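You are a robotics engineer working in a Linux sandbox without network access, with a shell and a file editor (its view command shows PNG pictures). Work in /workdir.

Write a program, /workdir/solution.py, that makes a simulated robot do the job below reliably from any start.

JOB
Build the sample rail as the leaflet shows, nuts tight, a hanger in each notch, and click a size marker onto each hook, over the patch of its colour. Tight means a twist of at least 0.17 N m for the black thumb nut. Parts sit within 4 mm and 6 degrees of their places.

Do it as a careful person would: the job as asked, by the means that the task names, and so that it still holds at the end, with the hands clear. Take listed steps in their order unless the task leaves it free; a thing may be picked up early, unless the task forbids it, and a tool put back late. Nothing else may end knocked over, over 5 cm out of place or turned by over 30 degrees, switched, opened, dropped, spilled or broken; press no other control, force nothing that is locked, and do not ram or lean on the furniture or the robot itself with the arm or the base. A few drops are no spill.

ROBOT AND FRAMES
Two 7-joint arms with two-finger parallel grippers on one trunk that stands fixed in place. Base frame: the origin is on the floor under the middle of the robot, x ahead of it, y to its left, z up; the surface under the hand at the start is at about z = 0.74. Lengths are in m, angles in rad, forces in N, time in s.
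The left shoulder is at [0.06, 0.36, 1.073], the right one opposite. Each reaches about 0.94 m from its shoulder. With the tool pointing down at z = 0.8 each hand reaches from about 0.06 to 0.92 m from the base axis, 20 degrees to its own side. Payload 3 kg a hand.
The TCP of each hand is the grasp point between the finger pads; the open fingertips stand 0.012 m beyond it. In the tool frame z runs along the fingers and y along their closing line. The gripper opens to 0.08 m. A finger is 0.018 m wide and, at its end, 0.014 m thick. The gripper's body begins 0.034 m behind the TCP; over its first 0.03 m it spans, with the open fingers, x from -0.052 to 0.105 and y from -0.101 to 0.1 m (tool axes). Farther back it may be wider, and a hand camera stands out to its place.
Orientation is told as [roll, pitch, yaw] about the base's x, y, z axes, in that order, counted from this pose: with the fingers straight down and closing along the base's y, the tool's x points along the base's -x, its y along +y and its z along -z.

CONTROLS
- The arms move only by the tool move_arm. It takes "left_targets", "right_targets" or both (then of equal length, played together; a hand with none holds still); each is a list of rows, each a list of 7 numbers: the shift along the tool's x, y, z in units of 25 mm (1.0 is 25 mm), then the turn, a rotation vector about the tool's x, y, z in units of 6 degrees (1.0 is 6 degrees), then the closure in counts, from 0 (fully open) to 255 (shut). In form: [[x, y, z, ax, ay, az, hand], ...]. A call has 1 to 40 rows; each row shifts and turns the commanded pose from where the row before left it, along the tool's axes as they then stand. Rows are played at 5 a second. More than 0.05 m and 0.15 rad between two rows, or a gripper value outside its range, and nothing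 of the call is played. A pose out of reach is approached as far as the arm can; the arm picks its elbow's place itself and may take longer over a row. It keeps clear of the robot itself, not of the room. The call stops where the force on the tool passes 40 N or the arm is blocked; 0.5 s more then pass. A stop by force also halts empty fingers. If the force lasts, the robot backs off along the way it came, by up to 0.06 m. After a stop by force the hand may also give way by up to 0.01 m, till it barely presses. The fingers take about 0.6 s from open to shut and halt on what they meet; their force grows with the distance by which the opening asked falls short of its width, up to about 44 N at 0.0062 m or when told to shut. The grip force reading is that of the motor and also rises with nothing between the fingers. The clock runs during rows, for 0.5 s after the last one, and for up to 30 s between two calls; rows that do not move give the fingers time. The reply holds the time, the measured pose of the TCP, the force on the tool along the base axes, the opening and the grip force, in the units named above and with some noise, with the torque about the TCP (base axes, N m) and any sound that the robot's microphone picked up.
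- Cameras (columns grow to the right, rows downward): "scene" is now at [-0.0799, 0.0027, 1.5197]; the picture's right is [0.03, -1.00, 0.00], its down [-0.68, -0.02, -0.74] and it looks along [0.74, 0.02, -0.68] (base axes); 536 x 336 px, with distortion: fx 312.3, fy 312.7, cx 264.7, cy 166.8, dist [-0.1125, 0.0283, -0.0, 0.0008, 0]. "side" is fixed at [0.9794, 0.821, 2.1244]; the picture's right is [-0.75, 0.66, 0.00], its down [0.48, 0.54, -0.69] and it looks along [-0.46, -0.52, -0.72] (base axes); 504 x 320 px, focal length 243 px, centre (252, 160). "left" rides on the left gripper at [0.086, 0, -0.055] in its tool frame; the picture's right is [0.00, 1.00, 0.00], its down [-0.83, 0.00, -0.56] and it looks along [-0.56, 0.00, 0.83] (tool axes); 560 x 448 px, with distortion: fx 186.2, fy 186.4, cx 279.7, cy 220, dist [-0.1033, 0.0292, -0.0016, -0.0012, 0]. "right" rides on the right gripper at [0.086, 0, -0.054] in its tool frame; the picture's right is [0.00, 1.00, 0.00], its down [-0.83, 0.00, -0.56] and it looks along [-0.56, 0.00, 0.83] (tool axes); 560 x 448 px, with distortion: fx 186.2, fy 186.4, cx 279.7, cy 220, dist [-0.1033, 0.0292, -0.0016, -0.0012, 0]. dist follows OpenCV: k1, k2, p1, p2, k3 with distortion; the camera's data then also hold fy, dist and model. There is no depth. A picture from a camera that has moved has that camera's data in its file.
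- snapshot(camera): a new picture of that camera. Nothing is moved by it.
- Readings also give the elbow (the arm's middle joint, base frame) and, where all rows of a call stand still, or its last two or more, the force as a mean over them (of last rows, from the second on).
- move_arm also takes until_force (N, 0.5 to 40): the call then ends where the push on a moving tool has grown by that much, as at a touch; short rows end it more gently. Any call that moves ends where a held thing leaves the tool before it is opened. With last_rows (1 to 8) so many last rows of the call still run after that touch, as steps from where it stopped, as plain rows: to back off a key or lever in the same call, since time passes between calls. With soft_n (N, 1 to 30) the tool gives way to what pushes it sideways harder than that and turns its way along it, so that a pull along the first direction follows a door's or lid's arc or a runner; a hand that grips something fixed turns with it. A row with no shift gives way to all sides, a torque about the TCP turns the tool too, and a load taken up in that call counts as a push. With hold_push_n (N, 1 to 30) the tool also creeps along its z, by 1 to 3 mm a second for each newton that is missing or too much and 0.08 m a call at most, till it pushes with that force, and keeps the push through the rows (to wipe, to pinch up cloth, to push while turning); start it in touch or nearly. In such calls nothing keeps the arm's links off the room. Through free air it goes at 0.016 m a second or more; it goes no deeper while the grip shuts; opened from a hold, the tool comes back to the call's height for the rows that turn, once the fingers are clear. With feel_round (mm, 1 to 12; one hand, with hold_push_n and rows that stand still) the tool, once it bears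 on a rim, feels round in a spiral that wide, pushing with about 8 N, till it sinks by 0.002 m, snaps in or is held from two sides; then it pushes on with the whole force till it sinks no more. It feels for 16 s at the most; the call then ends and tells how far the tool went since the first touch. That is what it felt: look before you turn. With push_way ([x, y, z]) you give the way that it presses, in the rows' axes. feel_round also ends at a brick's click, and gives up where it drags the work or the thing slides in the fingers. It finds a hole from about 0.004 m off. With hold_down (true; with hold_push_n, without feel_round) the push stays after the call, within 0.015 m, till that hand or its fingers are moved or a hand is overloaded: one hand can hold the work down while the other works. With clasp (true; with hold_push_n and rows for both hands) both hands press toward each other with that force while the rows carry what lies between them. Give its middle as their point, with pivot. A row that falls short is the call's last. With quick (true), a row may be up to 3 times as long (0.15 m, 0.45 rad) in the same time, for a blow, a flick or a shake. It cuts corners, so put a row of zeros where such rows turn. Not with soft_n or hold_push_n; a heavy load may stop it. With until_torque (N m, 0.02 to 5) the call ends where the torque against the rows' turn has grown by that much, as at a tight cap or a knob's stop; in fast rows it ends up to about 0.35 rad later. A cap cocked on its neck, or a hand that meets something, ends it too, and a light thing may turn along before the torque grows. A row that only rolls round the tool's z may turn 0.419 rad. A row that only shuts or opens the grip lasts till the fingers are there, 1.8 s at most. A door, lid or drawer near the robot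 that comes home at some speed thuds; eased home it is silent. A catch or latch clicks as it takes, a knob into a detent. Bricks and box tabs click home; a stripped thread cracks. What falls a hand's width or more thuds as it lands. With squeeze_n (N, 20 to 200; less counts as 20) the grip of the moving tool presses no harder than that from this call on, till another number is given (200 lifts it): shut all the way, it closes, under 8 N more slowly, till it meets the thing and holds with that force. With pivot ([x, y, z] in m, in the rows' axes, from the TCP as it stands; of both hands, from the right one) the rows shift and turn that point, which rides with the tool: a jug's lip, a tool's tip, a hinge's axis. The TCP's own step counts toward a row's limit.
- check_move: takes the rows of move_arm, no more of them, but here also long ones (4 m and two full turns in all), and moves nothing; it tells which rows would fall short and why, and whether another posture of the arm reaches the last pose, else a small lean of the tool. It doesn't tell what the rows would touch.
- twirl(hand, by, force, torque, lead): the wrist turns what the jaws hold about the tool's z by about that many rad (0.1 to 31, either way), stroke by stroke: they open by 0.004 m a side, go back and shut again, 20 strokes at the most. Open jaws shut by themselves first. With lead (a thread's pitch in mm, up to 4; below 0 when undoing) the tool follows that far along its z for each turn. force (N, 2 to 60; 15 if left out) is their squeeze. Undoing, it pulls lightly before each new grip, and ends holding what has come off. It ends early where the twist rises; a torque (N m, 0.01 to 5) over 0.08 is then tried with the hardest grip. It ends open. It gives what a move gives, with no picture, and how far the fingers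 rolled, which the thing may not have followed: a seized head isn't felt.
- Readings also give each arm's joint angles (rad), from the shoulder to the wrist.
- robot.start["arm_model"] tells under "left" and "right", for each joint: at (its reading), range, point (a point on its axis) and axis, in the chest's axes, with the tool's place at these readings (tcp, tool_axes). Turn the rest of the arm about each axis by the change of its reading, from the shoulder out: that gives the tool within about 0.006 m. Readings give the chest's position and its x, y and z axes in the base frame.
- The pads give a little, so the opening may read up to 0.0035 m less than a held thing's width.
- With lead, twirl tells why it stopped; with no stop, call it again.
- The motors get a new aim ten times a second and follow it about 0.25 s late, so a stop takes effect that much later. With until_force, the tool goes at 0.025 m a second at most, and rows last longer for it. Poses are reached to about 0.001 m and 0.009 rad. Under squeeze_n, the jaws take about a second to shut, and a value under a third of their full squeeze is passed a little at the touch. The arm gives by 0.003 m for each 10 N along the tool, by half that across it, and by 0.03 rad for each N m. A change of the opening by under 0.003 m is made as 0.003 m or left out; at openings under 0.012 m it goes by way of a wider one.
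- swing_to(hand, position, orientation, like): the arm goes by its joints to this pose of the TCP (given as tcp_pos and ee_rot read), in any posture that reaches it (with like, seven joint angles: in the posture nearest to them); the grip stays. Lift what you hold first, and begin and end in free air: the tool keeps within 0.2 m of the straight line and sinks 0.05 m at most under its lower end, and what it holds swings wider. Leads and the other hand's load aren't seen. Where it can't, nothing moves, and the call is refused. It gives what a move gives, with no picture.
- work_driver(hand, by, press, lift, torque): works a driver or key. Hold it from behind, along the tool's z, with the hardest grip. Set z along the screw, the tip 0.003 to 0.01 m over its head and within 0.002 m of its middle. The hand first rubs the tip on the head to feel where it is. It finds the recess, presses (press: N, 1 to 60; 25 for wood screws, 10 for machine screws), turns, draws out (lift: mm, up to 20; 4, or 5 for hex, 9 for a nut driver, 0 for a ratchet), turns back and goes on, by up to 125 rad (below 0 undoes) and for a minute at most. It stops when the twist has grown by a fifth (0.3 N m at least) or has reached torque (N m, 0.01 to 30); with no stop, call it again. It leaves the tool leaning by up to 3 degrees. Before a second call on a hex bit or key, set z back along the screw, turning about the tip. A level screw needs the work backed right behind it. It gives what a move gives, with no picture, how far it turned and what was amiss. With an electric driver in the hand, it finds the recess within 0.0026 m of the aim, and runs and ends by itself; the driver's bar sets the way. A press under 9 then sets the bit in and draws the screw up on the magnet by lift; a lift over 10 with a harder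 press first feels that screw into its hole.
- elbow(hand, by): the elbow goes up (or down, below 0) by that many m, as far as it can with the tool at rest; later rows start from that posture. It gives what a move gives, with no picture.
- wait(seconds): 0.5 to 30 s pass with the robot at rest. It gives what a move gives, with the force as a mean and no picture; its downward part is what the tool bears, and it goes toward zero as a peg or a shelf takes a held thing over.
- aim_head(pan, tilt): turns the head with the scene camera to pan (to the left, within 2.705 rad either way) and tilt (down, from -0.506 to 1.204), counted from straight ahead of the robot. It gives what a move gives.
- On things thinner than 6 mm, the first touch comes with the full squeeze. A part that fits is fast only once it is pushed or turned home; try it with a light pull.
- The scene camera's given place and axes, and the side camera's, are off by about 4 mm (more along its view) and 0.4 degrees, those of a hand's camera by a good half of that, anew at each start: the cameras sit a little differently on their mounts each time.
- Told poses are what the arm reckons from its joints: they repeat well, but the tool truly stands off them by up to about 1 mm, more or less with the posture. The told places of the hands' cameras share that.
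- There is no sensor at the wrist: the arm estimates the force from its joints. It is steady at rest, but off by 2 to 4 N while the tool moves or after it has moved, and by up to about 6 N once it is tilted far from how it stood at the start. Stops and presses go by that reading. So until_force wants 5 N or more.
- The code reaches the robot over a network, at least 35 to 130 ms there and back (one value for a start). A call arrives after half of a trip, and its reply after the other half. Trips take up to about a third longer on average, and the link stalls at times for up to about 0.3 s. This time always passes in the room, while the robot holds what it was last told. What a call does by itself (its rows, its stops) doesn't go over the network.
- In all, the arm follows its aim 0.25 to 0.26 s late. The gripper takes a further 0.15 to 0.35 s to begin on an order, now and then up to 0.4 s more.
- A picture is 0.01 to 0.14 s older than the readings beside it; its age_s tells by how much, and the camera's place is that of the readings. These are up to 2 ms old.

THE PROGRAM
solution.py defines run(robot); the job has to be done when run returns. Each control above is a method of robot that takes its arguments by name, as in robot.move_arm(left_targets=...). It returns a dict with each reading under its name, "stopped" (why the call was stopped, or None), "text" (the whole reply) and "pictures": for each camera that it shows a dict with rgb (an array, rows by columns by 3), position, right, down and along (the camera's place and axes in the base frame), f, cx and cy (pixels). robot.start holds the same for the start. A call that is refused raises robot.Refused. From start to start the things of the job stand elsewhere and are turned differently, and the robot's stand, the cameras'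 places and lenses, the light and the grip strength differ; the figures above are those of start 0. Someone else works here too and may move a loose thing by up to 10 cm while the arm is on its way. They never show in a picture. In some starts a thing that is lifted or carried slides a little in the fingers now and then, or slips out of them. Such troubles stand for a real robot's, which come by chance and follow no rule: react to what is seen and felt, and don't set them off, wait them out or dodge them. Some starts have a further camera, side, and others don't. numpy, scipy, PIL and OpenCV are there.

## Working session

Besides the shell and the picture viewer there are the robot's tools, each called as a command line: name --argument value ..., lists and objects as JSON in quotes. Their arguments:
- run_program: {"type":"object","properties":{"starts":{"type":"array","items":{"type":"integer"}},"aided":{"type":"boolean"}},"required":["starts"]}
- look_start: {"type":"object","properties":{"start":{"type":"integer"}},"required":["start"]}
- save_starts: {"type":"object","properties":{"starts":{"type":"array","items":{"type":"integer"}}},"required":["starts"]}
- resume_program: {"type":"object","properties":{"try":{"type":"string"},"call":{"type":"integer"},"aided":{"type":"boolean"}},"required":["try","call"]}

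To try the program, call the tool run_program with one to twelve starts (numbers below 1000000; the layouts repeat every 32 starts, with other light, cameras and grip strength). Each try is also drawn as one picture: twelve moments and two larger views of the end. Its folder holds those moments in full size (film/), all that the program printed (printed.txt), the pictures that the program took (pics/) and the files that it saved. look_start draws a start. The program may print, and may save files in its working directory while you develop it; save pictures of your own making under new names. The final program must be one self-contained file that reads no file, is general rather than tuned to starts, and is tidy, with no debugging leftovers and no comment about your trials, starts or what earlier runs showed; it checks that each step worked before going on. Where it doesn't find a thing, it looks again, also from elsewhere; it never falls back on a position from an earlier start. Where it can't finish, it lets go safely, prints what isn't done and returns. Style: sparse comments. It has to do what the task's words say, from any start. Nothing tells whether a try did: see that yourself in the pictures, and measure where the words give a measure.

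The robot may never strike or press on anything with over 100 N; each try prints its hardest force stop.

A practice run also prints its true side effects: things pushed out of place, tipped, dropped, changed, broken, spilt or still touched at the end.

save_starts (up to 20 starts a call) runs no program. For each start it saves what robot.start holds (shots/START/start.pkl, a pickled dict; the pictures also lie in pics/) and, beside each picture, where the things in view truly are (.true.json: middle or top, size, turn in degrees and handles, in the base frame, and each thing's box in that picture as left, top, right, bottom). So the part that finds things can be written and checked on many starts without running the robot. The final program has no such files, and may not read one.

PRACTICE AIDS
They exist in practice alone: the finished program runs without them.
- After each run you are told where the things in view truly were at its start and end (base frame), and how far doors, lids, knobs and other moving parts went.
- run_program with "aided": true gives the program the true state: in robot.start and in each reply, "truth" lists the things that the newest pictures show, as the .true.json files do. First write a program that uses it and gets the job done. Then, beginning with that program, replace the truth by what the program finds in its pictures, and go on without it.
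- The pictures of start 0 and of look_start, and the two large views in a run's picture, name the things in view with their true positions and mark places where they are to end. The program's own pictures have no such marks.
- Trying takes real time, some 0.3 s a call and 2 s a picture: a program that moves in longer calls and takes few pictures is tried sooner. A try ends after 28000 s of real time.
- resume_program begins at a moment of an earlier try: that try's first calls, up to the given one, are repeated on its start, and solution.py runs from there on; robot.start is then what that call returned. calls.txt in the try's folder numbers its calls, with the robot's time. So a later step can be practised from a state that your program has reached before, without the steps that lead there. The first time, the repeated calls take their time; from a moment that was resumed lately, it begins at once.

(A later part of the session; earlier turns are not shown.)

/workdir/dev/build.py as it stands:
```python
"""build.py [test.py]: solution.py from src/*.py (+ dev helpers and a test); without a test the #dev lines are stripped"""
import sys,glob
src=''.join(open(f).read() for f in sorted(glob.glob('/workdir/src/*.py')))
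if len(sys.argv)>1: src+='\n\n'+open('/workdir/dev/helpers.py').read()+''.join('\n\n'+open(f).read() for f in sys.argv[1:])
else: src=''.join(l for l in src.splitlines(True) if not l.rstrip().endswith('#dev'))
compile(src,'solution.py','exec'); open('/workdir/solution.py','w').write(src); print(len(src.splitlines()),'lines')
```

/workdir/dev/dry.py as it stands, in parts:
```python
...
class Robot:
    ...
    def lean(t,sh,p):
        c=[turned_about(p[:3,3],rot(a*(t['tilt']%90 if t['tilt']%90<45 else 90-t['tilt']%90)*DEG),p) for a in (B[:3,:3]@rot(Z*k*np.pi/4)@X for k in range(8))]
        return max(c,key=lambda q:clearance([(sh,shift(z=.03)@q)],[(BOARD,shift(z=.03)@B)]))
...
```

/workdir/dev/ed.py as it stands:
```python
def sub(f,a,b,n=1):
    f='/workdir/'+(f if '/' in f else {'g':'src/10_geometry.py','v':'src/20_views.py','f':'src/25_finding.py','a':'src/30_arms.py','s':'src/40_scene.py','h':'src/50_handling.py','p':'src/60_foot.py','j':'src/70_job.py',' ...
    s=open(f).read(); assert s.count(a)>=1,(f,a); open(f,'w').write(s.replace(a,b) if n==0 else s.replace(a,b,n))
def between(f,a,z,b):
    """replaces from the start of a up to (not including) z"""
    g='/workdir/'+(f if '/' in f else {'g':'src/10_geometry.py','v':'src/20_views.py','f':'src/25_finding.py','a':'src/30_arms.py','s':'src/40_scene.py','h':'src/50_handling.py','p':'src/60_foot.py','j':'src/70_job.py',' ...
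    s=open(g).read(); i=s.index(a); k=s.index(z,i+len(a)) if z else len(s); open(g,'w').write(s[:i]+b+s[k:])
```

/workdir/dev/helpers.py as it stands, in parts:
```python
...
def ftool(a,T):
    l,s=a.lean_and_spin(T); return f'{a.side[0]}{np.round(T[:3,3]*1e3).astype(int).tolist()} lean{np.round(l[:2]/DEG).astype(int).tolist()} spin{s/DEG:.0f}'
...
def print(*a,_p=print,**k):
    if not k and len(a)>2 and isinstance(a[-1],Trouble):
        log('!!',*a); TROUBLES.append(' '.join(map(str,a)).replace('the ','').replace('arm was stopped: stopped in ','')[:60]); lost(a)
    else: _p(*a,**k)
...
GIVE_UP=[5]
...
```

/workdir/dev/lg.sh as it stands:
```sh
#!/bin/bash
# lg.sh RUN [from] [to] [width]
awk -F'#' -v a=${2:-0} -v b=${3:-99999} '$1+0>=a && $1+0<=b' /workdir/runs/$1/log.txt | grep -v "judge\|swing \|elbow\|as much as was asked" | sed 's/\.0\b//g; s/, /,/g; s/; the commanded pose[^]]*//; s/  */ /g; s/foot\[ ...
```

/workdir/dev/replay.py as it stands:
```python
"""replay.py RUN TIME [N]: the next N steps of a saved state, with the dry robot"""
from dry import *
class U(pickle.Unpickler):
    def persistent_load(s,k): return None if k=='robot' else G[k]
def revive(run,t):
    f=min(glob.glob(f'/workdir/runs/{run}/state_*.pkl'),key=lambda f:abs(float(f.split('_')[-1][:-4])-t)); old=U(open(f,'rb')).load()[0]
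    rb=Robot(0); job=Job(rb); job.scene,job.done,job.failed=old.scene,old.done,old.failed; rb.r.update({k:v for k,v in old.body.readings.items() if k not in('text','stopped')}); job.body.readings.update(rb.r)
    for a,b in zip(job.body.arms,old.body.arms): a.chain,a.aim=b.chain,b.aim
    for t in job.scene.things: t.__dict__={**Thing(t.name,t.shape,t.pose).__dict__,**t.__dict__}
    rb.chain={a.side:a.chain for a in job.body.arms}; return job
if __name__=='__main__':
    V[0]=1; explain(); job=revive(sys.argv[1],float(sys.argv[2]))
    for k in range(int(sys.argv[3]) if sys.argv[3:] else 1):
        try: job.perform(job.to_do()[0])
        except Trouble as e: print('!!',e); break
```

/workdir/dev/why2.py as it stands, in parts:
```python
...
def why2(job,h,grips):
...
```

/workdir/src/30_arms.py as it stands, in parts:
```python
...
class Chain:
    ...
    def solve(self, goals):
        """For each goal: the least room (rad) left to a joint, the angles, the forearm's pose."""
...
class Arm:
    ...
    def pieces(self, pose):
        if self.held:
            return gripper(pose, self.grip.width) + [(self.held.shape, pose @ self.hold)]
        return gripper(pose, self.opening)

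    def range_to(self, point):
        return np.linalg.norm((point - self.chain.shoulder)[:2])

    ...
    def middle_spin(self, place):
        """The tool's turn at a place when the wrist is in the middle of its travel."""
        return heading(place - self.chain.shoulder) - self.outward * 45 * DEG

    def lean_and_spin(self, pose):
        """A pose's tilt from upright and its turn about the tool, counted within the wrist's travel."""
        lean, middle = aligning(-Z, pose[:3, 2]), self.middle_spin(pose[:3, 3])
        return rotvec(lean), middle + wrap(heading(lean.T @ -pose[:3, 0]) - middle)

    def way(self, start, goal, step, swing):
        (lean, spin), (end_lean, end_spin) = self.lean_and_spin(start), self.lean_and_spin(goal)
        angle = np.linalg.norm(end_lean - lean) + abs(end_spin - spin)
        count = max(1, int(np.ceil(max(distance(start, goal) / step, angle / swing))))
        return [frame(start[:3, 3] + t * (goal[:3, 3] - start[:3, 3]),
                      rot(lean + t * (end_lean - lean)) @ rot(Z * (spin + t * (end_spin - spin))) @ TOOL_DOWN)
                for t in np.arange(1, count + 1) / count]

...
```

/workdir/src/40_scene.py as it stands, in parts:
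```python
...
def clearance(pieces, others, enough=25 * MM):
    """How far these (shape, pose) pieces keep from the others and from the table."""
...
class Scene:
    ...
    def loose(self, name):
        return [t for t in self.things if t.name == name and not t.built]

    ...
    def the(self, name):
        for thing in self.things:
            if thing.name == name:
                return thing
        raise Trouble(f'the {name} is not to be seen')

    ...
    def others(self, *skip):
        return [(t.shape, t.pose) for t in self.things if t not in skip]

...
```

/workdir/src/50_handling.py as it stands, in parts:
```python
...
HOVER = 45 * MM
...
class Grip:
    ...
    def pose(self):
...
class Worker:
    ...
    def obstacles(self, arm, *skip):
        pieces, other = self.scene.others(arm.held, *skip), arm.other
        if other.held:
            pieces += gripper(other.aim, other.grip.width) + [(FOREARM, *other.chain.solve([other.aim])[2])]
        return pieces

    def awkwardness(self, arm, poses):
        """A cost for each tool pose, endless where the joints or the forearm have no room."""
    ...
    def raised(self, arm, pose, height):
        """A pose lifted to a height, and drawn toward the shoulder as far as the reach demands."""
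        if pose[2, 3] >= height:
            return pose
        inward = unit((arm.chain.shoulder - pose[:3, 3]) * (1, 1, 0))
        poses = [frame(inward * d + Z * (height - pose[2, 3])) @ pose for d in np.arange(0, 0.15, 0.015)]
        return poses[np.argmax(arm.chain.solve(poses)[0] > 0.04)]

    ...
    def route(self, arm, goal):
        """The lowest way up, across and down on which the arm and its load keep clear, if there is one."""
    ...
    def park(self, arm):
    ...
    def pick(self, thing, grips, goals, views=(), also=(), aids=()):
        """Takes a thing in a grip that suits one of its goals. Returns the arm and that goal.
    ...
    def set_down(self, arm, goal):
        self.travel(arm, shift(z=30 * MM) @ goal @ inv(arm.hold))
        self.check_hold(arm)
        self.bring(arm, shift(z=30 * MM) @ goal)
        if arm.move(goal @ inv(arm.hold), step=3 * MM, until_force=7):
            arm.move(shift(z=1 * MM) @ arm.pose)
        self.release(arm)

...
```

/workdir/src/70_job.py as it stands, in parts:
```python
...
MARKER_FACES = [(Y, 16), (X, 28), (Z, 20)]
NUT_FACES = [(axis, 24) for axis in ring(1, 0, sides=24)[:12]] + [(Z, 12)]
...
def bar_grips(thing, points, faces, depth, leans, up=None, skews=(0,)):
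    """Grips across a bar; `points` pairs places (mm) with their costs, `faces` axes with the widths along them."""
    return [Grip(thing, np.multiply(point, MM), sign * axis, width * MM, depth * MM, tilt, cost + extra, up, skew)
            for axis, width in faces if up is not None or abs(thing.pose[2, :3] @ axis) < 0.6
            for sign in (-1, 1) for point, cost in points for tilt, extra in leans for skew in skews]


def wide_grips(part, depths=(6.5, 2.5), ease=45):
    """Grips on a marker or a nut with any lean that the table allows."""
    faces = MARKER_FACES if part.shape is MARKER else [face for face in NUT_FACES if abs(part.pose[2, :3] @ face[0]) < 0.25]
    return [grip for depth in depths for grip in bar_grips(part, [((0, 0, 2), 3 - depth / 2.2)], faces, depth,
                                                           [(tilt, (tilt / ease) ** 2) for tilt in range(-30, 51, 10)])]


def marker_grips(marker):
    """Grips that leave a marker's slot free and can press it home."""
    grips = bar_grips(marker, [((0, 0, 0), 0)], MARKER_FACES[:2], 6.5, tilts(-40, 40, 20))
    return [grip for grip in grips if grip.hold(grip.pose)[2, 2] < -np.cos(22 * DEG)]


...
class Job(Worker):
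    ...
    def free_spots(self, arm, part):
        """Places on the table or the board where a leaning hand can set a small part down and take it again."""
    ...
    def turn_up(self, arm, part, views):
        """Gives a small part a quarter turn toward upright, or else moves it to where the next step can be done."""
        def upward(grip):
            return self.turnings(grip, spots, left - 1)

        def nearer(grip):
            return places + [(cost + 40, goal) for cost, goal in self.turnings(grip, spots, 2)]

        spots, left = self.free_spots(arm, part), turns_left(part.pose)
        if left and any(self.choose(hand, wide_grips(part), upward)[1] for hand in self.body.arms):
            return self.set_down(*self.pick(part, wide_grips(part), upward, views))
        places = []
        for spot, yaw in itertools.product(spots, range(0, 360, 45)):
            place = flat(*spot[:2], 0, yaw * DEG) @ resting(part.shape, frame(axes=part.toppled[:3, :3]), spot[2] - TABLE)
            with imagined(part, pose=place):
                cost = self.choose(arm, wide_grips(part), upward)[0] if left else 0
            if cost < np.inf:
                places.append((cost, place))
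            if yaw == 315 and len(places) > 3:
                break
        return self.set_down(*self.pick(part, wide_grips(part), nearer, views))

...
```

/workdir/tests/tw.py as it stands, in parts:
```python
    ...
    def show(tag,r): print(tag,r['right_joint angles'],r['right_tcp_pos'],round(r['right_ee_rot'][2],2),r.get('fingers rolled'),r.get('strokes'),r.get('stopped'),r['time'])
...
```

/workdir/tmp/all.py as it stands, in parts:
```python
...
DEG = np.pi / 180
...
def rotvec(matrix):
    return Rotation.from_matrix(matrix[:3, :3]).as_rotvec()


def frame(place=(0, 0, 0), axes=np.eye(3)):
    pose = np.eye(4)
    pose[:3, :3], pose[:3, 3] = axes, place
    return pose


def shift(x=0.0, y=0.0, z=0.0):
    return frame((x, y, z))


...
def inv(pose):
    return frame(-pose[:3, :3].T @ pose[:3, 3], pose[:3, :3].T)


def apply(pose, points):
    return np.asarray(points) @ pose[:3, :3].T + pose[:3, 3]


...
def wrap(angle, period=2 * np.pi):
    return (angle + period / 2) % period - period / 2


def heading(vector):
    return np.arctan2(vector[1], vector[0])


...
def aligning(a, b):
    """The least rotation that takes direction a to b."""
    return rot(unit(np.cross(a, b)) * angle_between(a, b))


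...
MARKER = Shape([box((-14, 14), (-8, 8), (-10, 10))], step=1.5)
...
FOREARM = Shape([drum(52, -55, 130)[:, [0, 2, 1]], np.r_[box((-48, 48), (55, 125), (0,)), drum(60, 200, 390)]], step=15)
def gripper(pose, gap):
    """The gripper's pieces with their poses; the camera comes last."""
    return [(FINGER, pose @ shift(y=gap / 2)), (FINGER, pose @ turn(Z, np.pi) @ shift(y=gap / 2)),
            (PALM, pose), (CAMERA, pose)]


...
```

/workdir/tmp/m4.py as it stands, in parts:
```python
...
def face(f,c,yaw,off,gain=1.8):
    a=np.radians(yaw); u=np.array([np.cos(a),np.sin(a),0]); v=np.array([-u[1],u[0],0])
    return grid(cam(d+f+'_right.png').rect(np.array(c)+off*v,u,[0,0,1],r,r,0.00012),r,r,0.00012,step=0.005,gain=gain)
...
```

View /workdir/tmp/a.png

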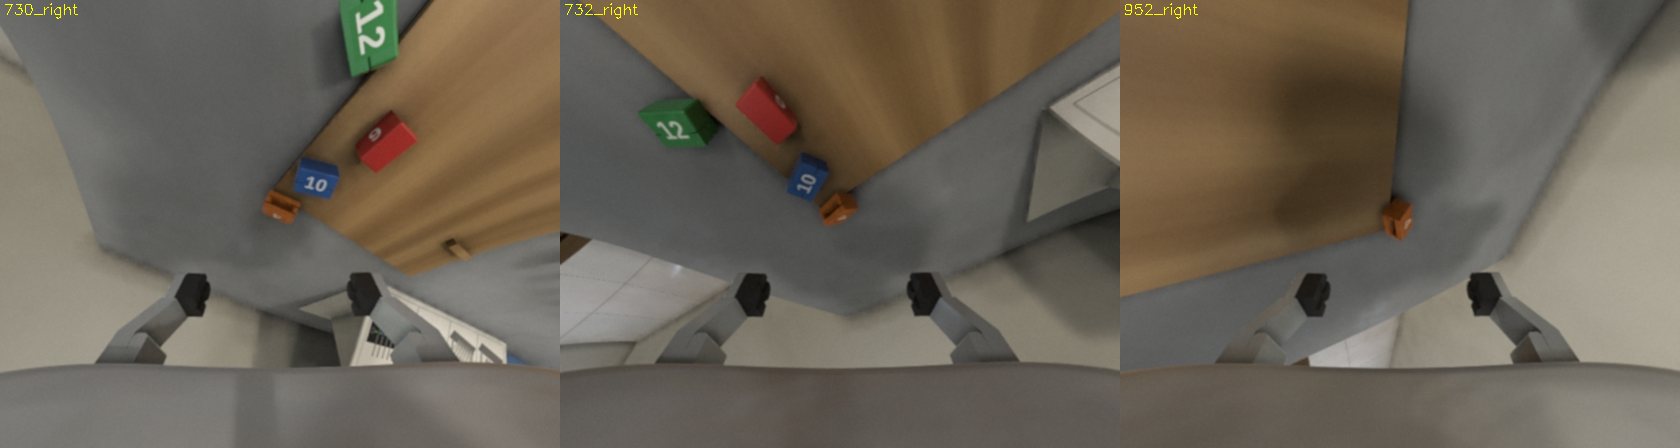

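```bash
cd /workdir/dev; cat > t2.py <<'E'
from why2 import *
job=revive('048_start537',1902); S=job.scene; m=S.loose('orange')[0]
m.pose=frame((.9264,-.3714,.7542),Rotation.from_euler('xyz',[118.3,-9,107.9],degrees=True).as_matrix())
for a in job.body.arms: job.park(a)
arm=job.body.arms[1]; print(arm.chain.shoulder,arm.range_to(m.centre),show(S.the('board').pose),apply(inv(S.the('board').pose),m.centre))
G_=wide_grips(m); why2(job,m,G_)
for g in G_:
    r,q,f=arm.chain.solve([g.pose,g.pose@shift(z=-HOVER)])
    if r.min()>-.3: print(g.axis,round(g.tilt/DEG),g.depth,r.round(3),q[0].round(2),g.fits,job.awkwardness(arm,[g.pose]),round(clearance(gripper(g.pose,g.opening),S.others(m))*1e3,1),round(clearance([(FOREARM,f[0])],S.others(m))*1e3,1))
print(len(job.free_spots(arm,m)))
E
python t2.py
```

```text
[ 0.0599 -0.36    1.0729] 0.8666186689149963 [ 756.  -280.4  740. ] [0. 0. 0.] [ 0.1704 -0.091   0.0142]
left {'reach': 72}
right {'reach': 70, 'no way': 2}
[-1. -0. -0.] 40 0.006500000000000001 [-0.231 -0.132] [-0.13  1.4   0.23  0.81  0.51  0.4   2.31] True [inf] 1.8 25.0
[-1. -0. -0.] 50 0.006500000000000001 [0.085 0.149] [-0.22  1.41  0.45  0.89  0.65  0.19  1.99] True [2.9677] 2.2 25.0
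[-1. -0. -0.] 40 0.0025 [-0.231 -0.133] [-0.14  1.38  0.23  0.83  0.51  0.4   2.31] True [inf] 4.6 25.0
[-1. -0. -0.] 50 0.0025 [0.084 0.151] [-0.23  1.4   0.45  0.9   0.65  0.19  1.99] True [2.9794] 5.5 25.0
5
```

```bash
cd /workdir/dev; cat >> t2.py <<'E'
g=[g for g in G_ if job.awkwardness(arm,[g.pose])[0]<9][0]; goal=g.pose@shift(z=-HOVER); O=job.obstacles(arm)
print(ftool(arm,arm.aim),ftool(arm,goal))
for h in(0,.85,0.95,1.04,1.13):
    up,over=job.raised(arm,arm.aim,h),job.raised(arm,goal,h); print(ftool(arm,over))
    for nm,a,b in(('across',up,over),('down',over,goal)):
        P=arm.way(a,b,.015,.1); r,q,f=arm.chain.solve(P); k=np.abs(np.diff(q,axis=0)).max(1,initial=0)
        print('   ',h,nm,f'room{r.min():.2f} jump{k.max(initial=0):.1f} tool{min(clearance(arm.pieces(p),O) for p in P)*1e3:.0f} fore{min(clearance([(FOREARM,x)],O) for x in f)*1e3:.0f}',q[r.argmin()].round(2))
E
python t2.py | tail -16
```

```text
r[450, -500, 1080] lean[0, 0] spin0 r[897, -387, 791] lean[22, -46] spin194
r[897, -387, 791] lean[22, -46] spin194
    0 across room-0.14 jump6.0 tool25 fore25 [-0.47  1.11  0.6   1.44  0.57  0.04  2.22]
    0 down room0.15 jump0.0 tool25 fore25 [-0.42  1.26  0.62  1.23  0.58  0.06  1.93]
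r[897, -387, 850] lean[22, -46] spin194
    0.85 across room-0.20 jump6.0 tool25 fore25 [-0.49  0.94  0.58  1.57  0.52  0.08 -3.85]
    0.85 down room0.15 jump0.0 tool25 fore25 [-0.42  1.26  0.62  1.23  0.58  0.06  1.93]
r[897, -387, 950] lean[22, -46] spin194
    0.95 across room-0.24 jump6.2 tool25 fore25 [-0.33  0.7   0.36  1.59  0.77  0.25 -3.89]
    0.95 down room0.10 jump0.0 tool25 fore25 [-0.29  0.88  0.38  1.38  0.84  0.22  1.98]
r[852, -385, 1040] lean[22, -46] spin194
    1.04 across room-0.25 jump6.2 tool25 fore25 [-0.22  0.44  0.2   1.75  0.89  0.36 -3.89]
    1.04 down room0.11 jump0.0 tool25 fore25 [-0.23  0.59  0.26  1.6   0.99  0.3   1.97]
r[762, -383, 1130] lean[22, -46] spin194
    1.13 across room-0.26 jump6.2 tool25 fore25 [-0.11  0.12  0.05  1.99  0.93  0.44  2.34]
    1.13 down room0.10 jump0.1 tool25 fore25 [-0.12  0.21  0.09  1.92  1.07  0.4   1.98]
```

```bash
cd /workdir/dev; cat > e.py <<'E'
from ed import *
sub('a','''        lean, middle = aligning(-Z, pose[:3, 2]), self.middle_spin(pose[:3, 3])
        return rotvec(lean), middle + wrap(heading(lean.T @ -pose[:3, 0]) - middle)
''','''        lean, middle = aligning(-Z, pose[:3, 2]), self.middle_spin(pose[:3, 3])
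        return rotvec(lean), middle + wrap(heading(lean.T @ -pose[:3, 0]) - middle)
''')
between('j','def wide_grips(','def marker_grips','''def wide_grips(part, depths=(6.5, 2.5), ease=45, skews=(0,)):
    """Grips on a marker or a nut with any lean that the table allows."""
    faces = MARKER_FACES if part.shape is MARKER else [face for face in NUT_FACES if abs(part.pose[2, :3] @ face[0]) < 0.25]
    leans = [(tilt, (tilt / ease) ** 2) for tilt in (-35, *range(-30, 51, 10))]
    return [grip for depth in depths for grip in bar_grips(part, [((0, 0, 2), 3 - depth / 2.2)], faces, depth, leans, skews=skews)]


''')
sub('j','''        return self.set_down(*self.pick(part, wide_grips(part), nearer, views))''','''        skews = (0, -15, 15, -30, 30) if part.shape is MARKER else (0,)
        return self.set_down(*self.pick(part, wide_grips(part, skews=skews), nearer, views))''')
E
python e.py; cat > t2.py <<'E'
from why2 import *
job=revive('048_start537',1902); S=job.scene; m=S.loose('orange')[0]
m.pose=frame((.9264,-.3714,.7542),Rotation.from_euler('xyz',[118.3,-9,107.9],degrees=True).as_matrix())
for a in job.body.arms: job.park(a)
arm=job.body.arms[1]
G_=wide_grips(m,skews=(0,-15,15,-30,30)); why2(job,m,G_)
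for g in G_:
    r,q,f=arm.chain.solve([g.pose,g.pose@shift(z=-HOVER)])
    if r.min()>-.1 and g.depth>.005: print(g.axis,round(g.tilt/DEG),round(g.skew/DEG),r.round(3),q[0].round(2),g.fits,job.awkwardness(arm,[g.pose]).round(1),round(clearance(gripper(g.pose,g.opening),S.others(m))*1e3,1),ftool(arm,g.pose),bool(job.route(arm,g.pose@shift(z=-HOVER))))
E
python t2.py
```

```text
left {'reach': 400}
right {'reach': 372, 'ok': 21, 'no way': 4, 'fore board': 3}
[-1. -0. -0.] 30 -15 [0.243 0.198] [-0.06  1.41  0.09  0.74  0.23  0.49 -3.4 ] True [1.7] 1.8 r[928, -372, 762] lean[10, -30] spin180 True
[-1. -0. -0.] 30 -30 [0.315 0.582] [-0.03  1.38  0.03  0.81  0.04  0.4  -2.95] True [1.3] 1.0 r[928, -372, 762] lean[2, -31] spin165 True
[-1. -0. -0.] 40 -15 [0.129 0.093] [-0.1   1.37  0.19  0.92  0.28  0.19 -3.52] True [2.7] 1.7 r[928, -372, 762] lean[9, -40] spin180 True
[-1. -0. -0.] 40 -30 [0.369 0.357] [-0.01  1.36 -0.    0.95 -0.04  0.12 -2.85] True [1.3] 1.0 r[928, -372, 762] lean[-1, -41] spin165 True
[-1. -0. -0.] 50 0 [0.085 0.149] [-0.22  1.41  0.45  0.89  0.65  0.19  1.99] True [3.] 2.2 r[928, -372, 762] lean[22, -46] spin194 False
[-1. -0. -0.] 50 -15 [0.237 0.157] [-0.22  1.43  0.39  0.97 -0.04 -0.06 -3.41] True [2.9] 1.1 r[928, -372, 762] lean[9, -50] spin179 True
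[-1. -0. -0.] 50 15 [0.209 0.44 ] [-0.18  1.45  0.28  0.71  0.82  0.55  1.79] True [1.5] 1.7 r[929, -372, 762] lean[33, -39] spin209 False
[-1. -0. -0.] 50 -30 [0.245 0.106] [ 0.05  1.41 -0.15  0.96 -0.07 -0.11 -2.68] True [inf] 0.3 r[928, -372, 762] lean[-4, -50] spin164 True
[1. 0. 0.] -35 0 [0.211 0.544] [-0.11  1.43  0.16  0.71  0.42  0.53 -0.7 ] True [0.5] 2.3 r[928, -372, 762] lean[18, -31] spin15 True
[1. 0. 0.] -35 -15 [0.354 0.573] [-0.08  1.37  0.14  0.86  0.25  0.33 -0.31] True [0.] 1.4 r[928, -372, 762] lean[10, -35] spin0 True
[1. 0. 0.] -35 -30 [0.369 0.496] [-0.02  1.36  0.01  0.9   0.02  0.25  0.22] True [0.] 0.8 r[928, -372, 762] lean[0, -36] spin-15 True
[1. 0. 0.] -30 -15 [0.242 0.563] [-0.07  1.41  0.09  0.74  0.23  0.49 -0.26] True [0.3] 1.8 r[928, -372, 762] lean[10, -30] spin0 True
[1. 0. 0.] -30 -30 [0.314 0.582] [-0.03  1.38  0.02  0.81  0.05  0.4   0.19] True [0.] 1.0 r[928, -372, 762] lean[2, -31] spin-15 True
[-0. -0. -1.] 50 30 [0.093 0.48 ] [ 0.14  1.51 -0.25  0.59 -0.81  0.66 -1.81] True [inf] 0.1 r[929, -369, 762] lean[-36, -36] spin147 True
```

```bash
cd /workdir; dev/lg.sh 048_start522 555 620 150 | cut -c1-150; grep survey runs/048_start522/log.txt | grep -o "nut\[[^]]*\]" | tr '\n' ' '; echo; dev/lg.sh 048_start523 800 830 150; grep survey runs/048_start523/log.txt | grep -o "nut\[[^]]*\]" | tr '\n' ' '; echo; dev/lg.sh 048_start525 765 1000 170 | grep -v survey;  grep survey runs/048_start525/log.txt | grep -o "^[0-9]*\|nut\[[^]]*\]" | tr '\n' ' '; grep -h twirl runs/048_*/log.txt | awk '{print $3,$4,$6,$7,$8,$9}' | sort -n | sed -n '1p;2p;$p'; cat > tests/r3.py <<'E'
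GIVE_UP[0]=6
E
python dev/build.py tests/r3.py
```

```text
556#280p55 insert [0. 0.] [-0.4 -0.2 0.6] [-0.8 -2.3 3.5] [-0.1 -0.17 0.31]
559#283p56 refine 1 s0.81 rail [642,-29,918] err[-0.1,-2.4,-0.2] y86.2 t0 /y86 t0
560#284p56 == nut 1 cpu98 [0.3,0.2]
568#289p58 refit 2 s0.67 post [633,-177,842] err[-0.7,-0,-0.3] y85.1 t0.4 /y-3 t0
575#293p60 refit 2 s0.77 [0.81,0.6,0.42] nut [864,-349,754] err[-0.5,-0.7,0] y0 t0 /y180 t0
575#293p60 refit 2 s0.78 [0.81,0.58,0.4] nut [843,-392,754] err[-0.8,-0.6,0] y0 t0 /y9 t0
582#296p61 refine 3 s0.53 nut [864,-349,754] err[20.5,42.3,0] y0 t0 /y9 t0
582#296p61 !! nut 1 - the nut is not where it should be
604#311p66 survey 0.547  hang[716,299,811] hang[722,191,811] hang[712,371,812] hang[718,263,811] hang[715,335,811] hang[720,227,811] yell[641,-494,753
nut[843, -391, 753] nut[865, -349, 755] nut[816, -311, 753] nut[843, -392, 755] 
801#379p63 twirl 37.9 222222222222223 q7 -0.131 0.536 the twist at the wrist rose to the torque asked for [ 0.6535 -0.1585 0.9413]
802#381p64 refine 1 s0.67 nut [653,-159,929] err[-1.2,-0.8,-0.5] y-30 t3 /y-38 t0
803#382p64 == nut 2 cpu107 [-0,0.2]
812#387p66 refit 2 s0.57 post [639,138,842] err[0,-0.4,-0.3] y92.5 t0.3 /y3 t0
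826#393p68 refit 2 s0.00 [0.06,0.06,0.07] nut [853,-398,754] err[-4.7,-51.2,0] y0 t0 /y177 t0
826#393p68 !! nut 2 - the nut is not where it should be
nut[855, -398, 755] nut[843, -345, 755] nut[858, -347, 755] 
766#319p66 grasp gap23.6 28.8 r[851,-301,765] lean[0,-10] spin0
767#320p66 picked [0. 1. 0.] [0. 0. 2.] tilt-10 -> r[683,172,947] lean[8,-5] spin60 cpu1.4
769#321p66 ['heard: thud','stopped in row 5 (right hand): the held thing left the tool] [[0.8,0.9,0.4]]
769#321p66 !! nut 2 - the right arm was stopped: stopped in row 5 (right hand): the held thing left the tool
771#323p67 DROP nut from [850.5,-301,754] [0,-0,-0] at [837.9,-265.5,904.4] [0.1,0.2,4.6] truth [([657,-122,929],137,0),([912,-275,754],-134,180)]
828#340p72 == nut 2 cpu159 [-0.2,-0.1]
834#344p74 refit 2 s0.59 post [683,172,843] err[-0.8,-1,0.7] y83.7 t0.2 /y-95 t0
848#349p76 refit 2 s0.69 [0.71,0.71,0.42] nut [911,-275,754] err[-0.9,0.2,0] y-0.3 t180 /y-134 t180
858#352p77 refine 3 s0.70 nut [911,-275,754] err[-1,0.2,0] y-0.3 t180 /y-134 t180
862#355p77 grasp gap23.2 29.1 r[911,-275,765] lean[8,-29] spin15
863#356p77 picked [-0.3 -1. -0. ] [0. 0. 2.] tilt-30 -> r[632,-356,764] lean[-13,48] spin15 cpu1.6
867#358p78 hold [0.7 0.62] gap23.2 d[0,0,0][0,0,0] nut [621,-359,792] err[-0.7,0,1.3] y-43.1 t99.8 /y-91 t100 | before [-0.7,0,1.3]
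884#370p80 refit 2 s0.46 [0.39,0.32,0.38] nut [629,-357,764] err[-7.7,-5.1,10.1] y0 t3.8 /y-6 t0
893#373p81 refine 3 s0.39 nut [630,-357,764] err[-7.3,-5,9.8] y-0.1 t6.6 /y-6 t0
893#373p81 !! nut 2 - the nut is not where it should be
946#388p86 == nut 2 cpu209 [-0.1,0.1]
953#392p88 refit 2 s0.58 post [683,172,843] err[-0.6,-0.8,0.8] y83.6 t0.4 /y-95 t0
963#397p90 refit 2 s0.81 [0.84,0.6,0.4] nut [637,-352,754] err[-0.1,-0.5,0] y0 t0 /y-6 t0
972#400p91 refine 3 s0.82 nut [637,-352,754] err[-0.1,-0.4,0] y0 t0 /y-6 t0
977#403p91 grasp gap23.8 28.6 r[636,-352,766] lean[7,-7] spin45
978#404p91 picked [-0.7 0.7 0. ] [0. 0. 2.] tilt-10 -> r[683,172,947] lean[10,-3] spin75 cpu1.8
982#406p92 hold [0.71 0.64] gap23.8 d[0,0,0][0,0,0] nut [683,173,960] err[-0.4,-0.4,-0.2] y30 t0.3 /y23 t0 | before [-0.4,-0.4,-0.2]
986#408p92 insert [0. 0.] [ 0.1 -0.5 -0.3] [-0.2 1.6 6.3] [-0.44 -0.2 -0.15]
989#411p93 refine 1 s0.70 nut [683,172,934] err[0.2,0.3,-0.8] y30 t2.4 /y23 t0
990#412p93 == tight nut 2 cpu216 [0.1,0.6]
26 nut[849, -303, 756] nut[868, -245, 756] 315 nut[849, -303, 757] nut[868, -245, 756] 797 nut[910, -277, 755] 914 nut[636, -353, 756] 37.5 222222222222223 -0.546 0.532 the twist
37.9 222222222222223 -0.131 0.536 the twist
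38.8 222222222222223 -0.562 0.55 the twist
2425 lines
```

resume_program --try "048_start537" --call 673 --aided true

```text
start 537: the program ran to its end; ended at 2147 s after 382 calls; force stops 0; side effects: none; picture: runs/049_start537/film.png
truly, at the start (base frame, m): rail foot middle [0.65, 0.039, 0.759], turned 86.0 degrees; rail post middle [0.713, -0.25, 0.765], turned -90.0 degrees; rail post middle [0.713, -0.298, 0.765], turned -90.0 degrees; notched rail middle [0.755, -0.202, 0.765], turned 0.0 degrees; small hanger middle [0.779, 0.464, 0.812], turned -18.0 degrees; small hanger middle [0.768, 0.429, 0.812], turned -18.0 degrees; small hanger middle [0.756, 0.395, 0.812], turned -18.0 degrees; small hanger middle [0.745, 0.361, 0.812], turned -18.0 degrees; small hanger middle [0.734, 0.327, 0.812], turned -18.0 degrees; small hanger middle [0.722, 0.293, 0.812], turned -18.0 degrees; black thumb nut middle [0.865, -0.248, 0.754], turned 180.0 degrees; black thumb nut middle [0.865, -0.302, 0.754], turned 180.0 degrees; yellow size marker middle [0.734, -0.409, 0.75], turned 7.0 degrees; orange size marker middle [0.926, -0.372, 0.754], turned 108.0 degrees; red size marker middle [0.836, -0.355, 0.758], turned 0.0 degrees; purple size marker middle [0.674, -0.355, 0.758], turned 0.0 degrees
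truly, at the end (base frame, m): rail foot middle [0.646, 0.012, 0.759], turned 86.0 degrees; rail post middle [0.637, -0.136, 0.842], turned -5.0 degrees; rail post middle [0.657, 0.16, 0.842], turned -5.0 degrees; notched rail middle [0.646, 0.011, 0.918], turned 86.0 degrees; small hanger middle [0.653, 0.112, 0.872], turned 176.0 degrees; small hanger middle [0.651, 0.073, 0.872], turned 176.0 degrees; small hanger middle [0.648, 0.033, 0.872], turned 177.0 degrees; small hanger middle [0.644, -0.008, 0.872], turned 176.0 degrees; small hanger middle [0.642, -0.047, 0.872], turned 176.0 degrees; small hanger middle [0.639, -0.088, 0.872], turned 177.0 degrees; black thumb nut middle [0.637, -0.136, 0.929], turned 126.0 degrees; black thumb nut middle [0.657, 0.16, 0.929], turned -128.0 degrees; yellow size marker middle [0.639, -0.088, 0.94], turned -3.0 degrees; orange size marker middle [0.642, -0.047, 0.94], turned 176.0 degrees; red size marker middle [0.644, -0.008, 0.94], turned -4.0 degrees; purple size marker middle [0.648, 0.033, 0.94], turned -3.0 degrees
JUDGE OK 1.4 1 0
```

```bash
cd /workdir && cat dev/dryall.sh && cat dev/build.py
```

```text
#!/bin/bash
# dryall.sh STARTS: two at a time
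cd /workdir; printf '%s\n' "$@" | OMP_NUM_THREADS=1 OPENBLAS_NUM_THREADS=1 xargs -P2 -n4 python dev/dry.py 2>&1 | uniq | cut -c1-170
"""build.py [test.py]: solution.py from src/*.py (+ dev helpers and a test); without a test the #dev lines are stripped"""
import sys,glob
src=''.join(open(f).read() for f in sorted(glob.glob('/workdir/src/*.py')))
if len(sys.argv)>1: src+='\n\n'+open('/workdir/dev/helpers.py').read()+''.join('\n\n'+open(f).read() for f in sys.argv[1:])
else: src=''.join(l for l in src.splitlines(True) if not l.rstrip().endswith('#dev'))
compile(src,'solution.py','exec'); open('/workdir/solution.py','w').write(src); print(len(src.splitlines()),'lines')
```

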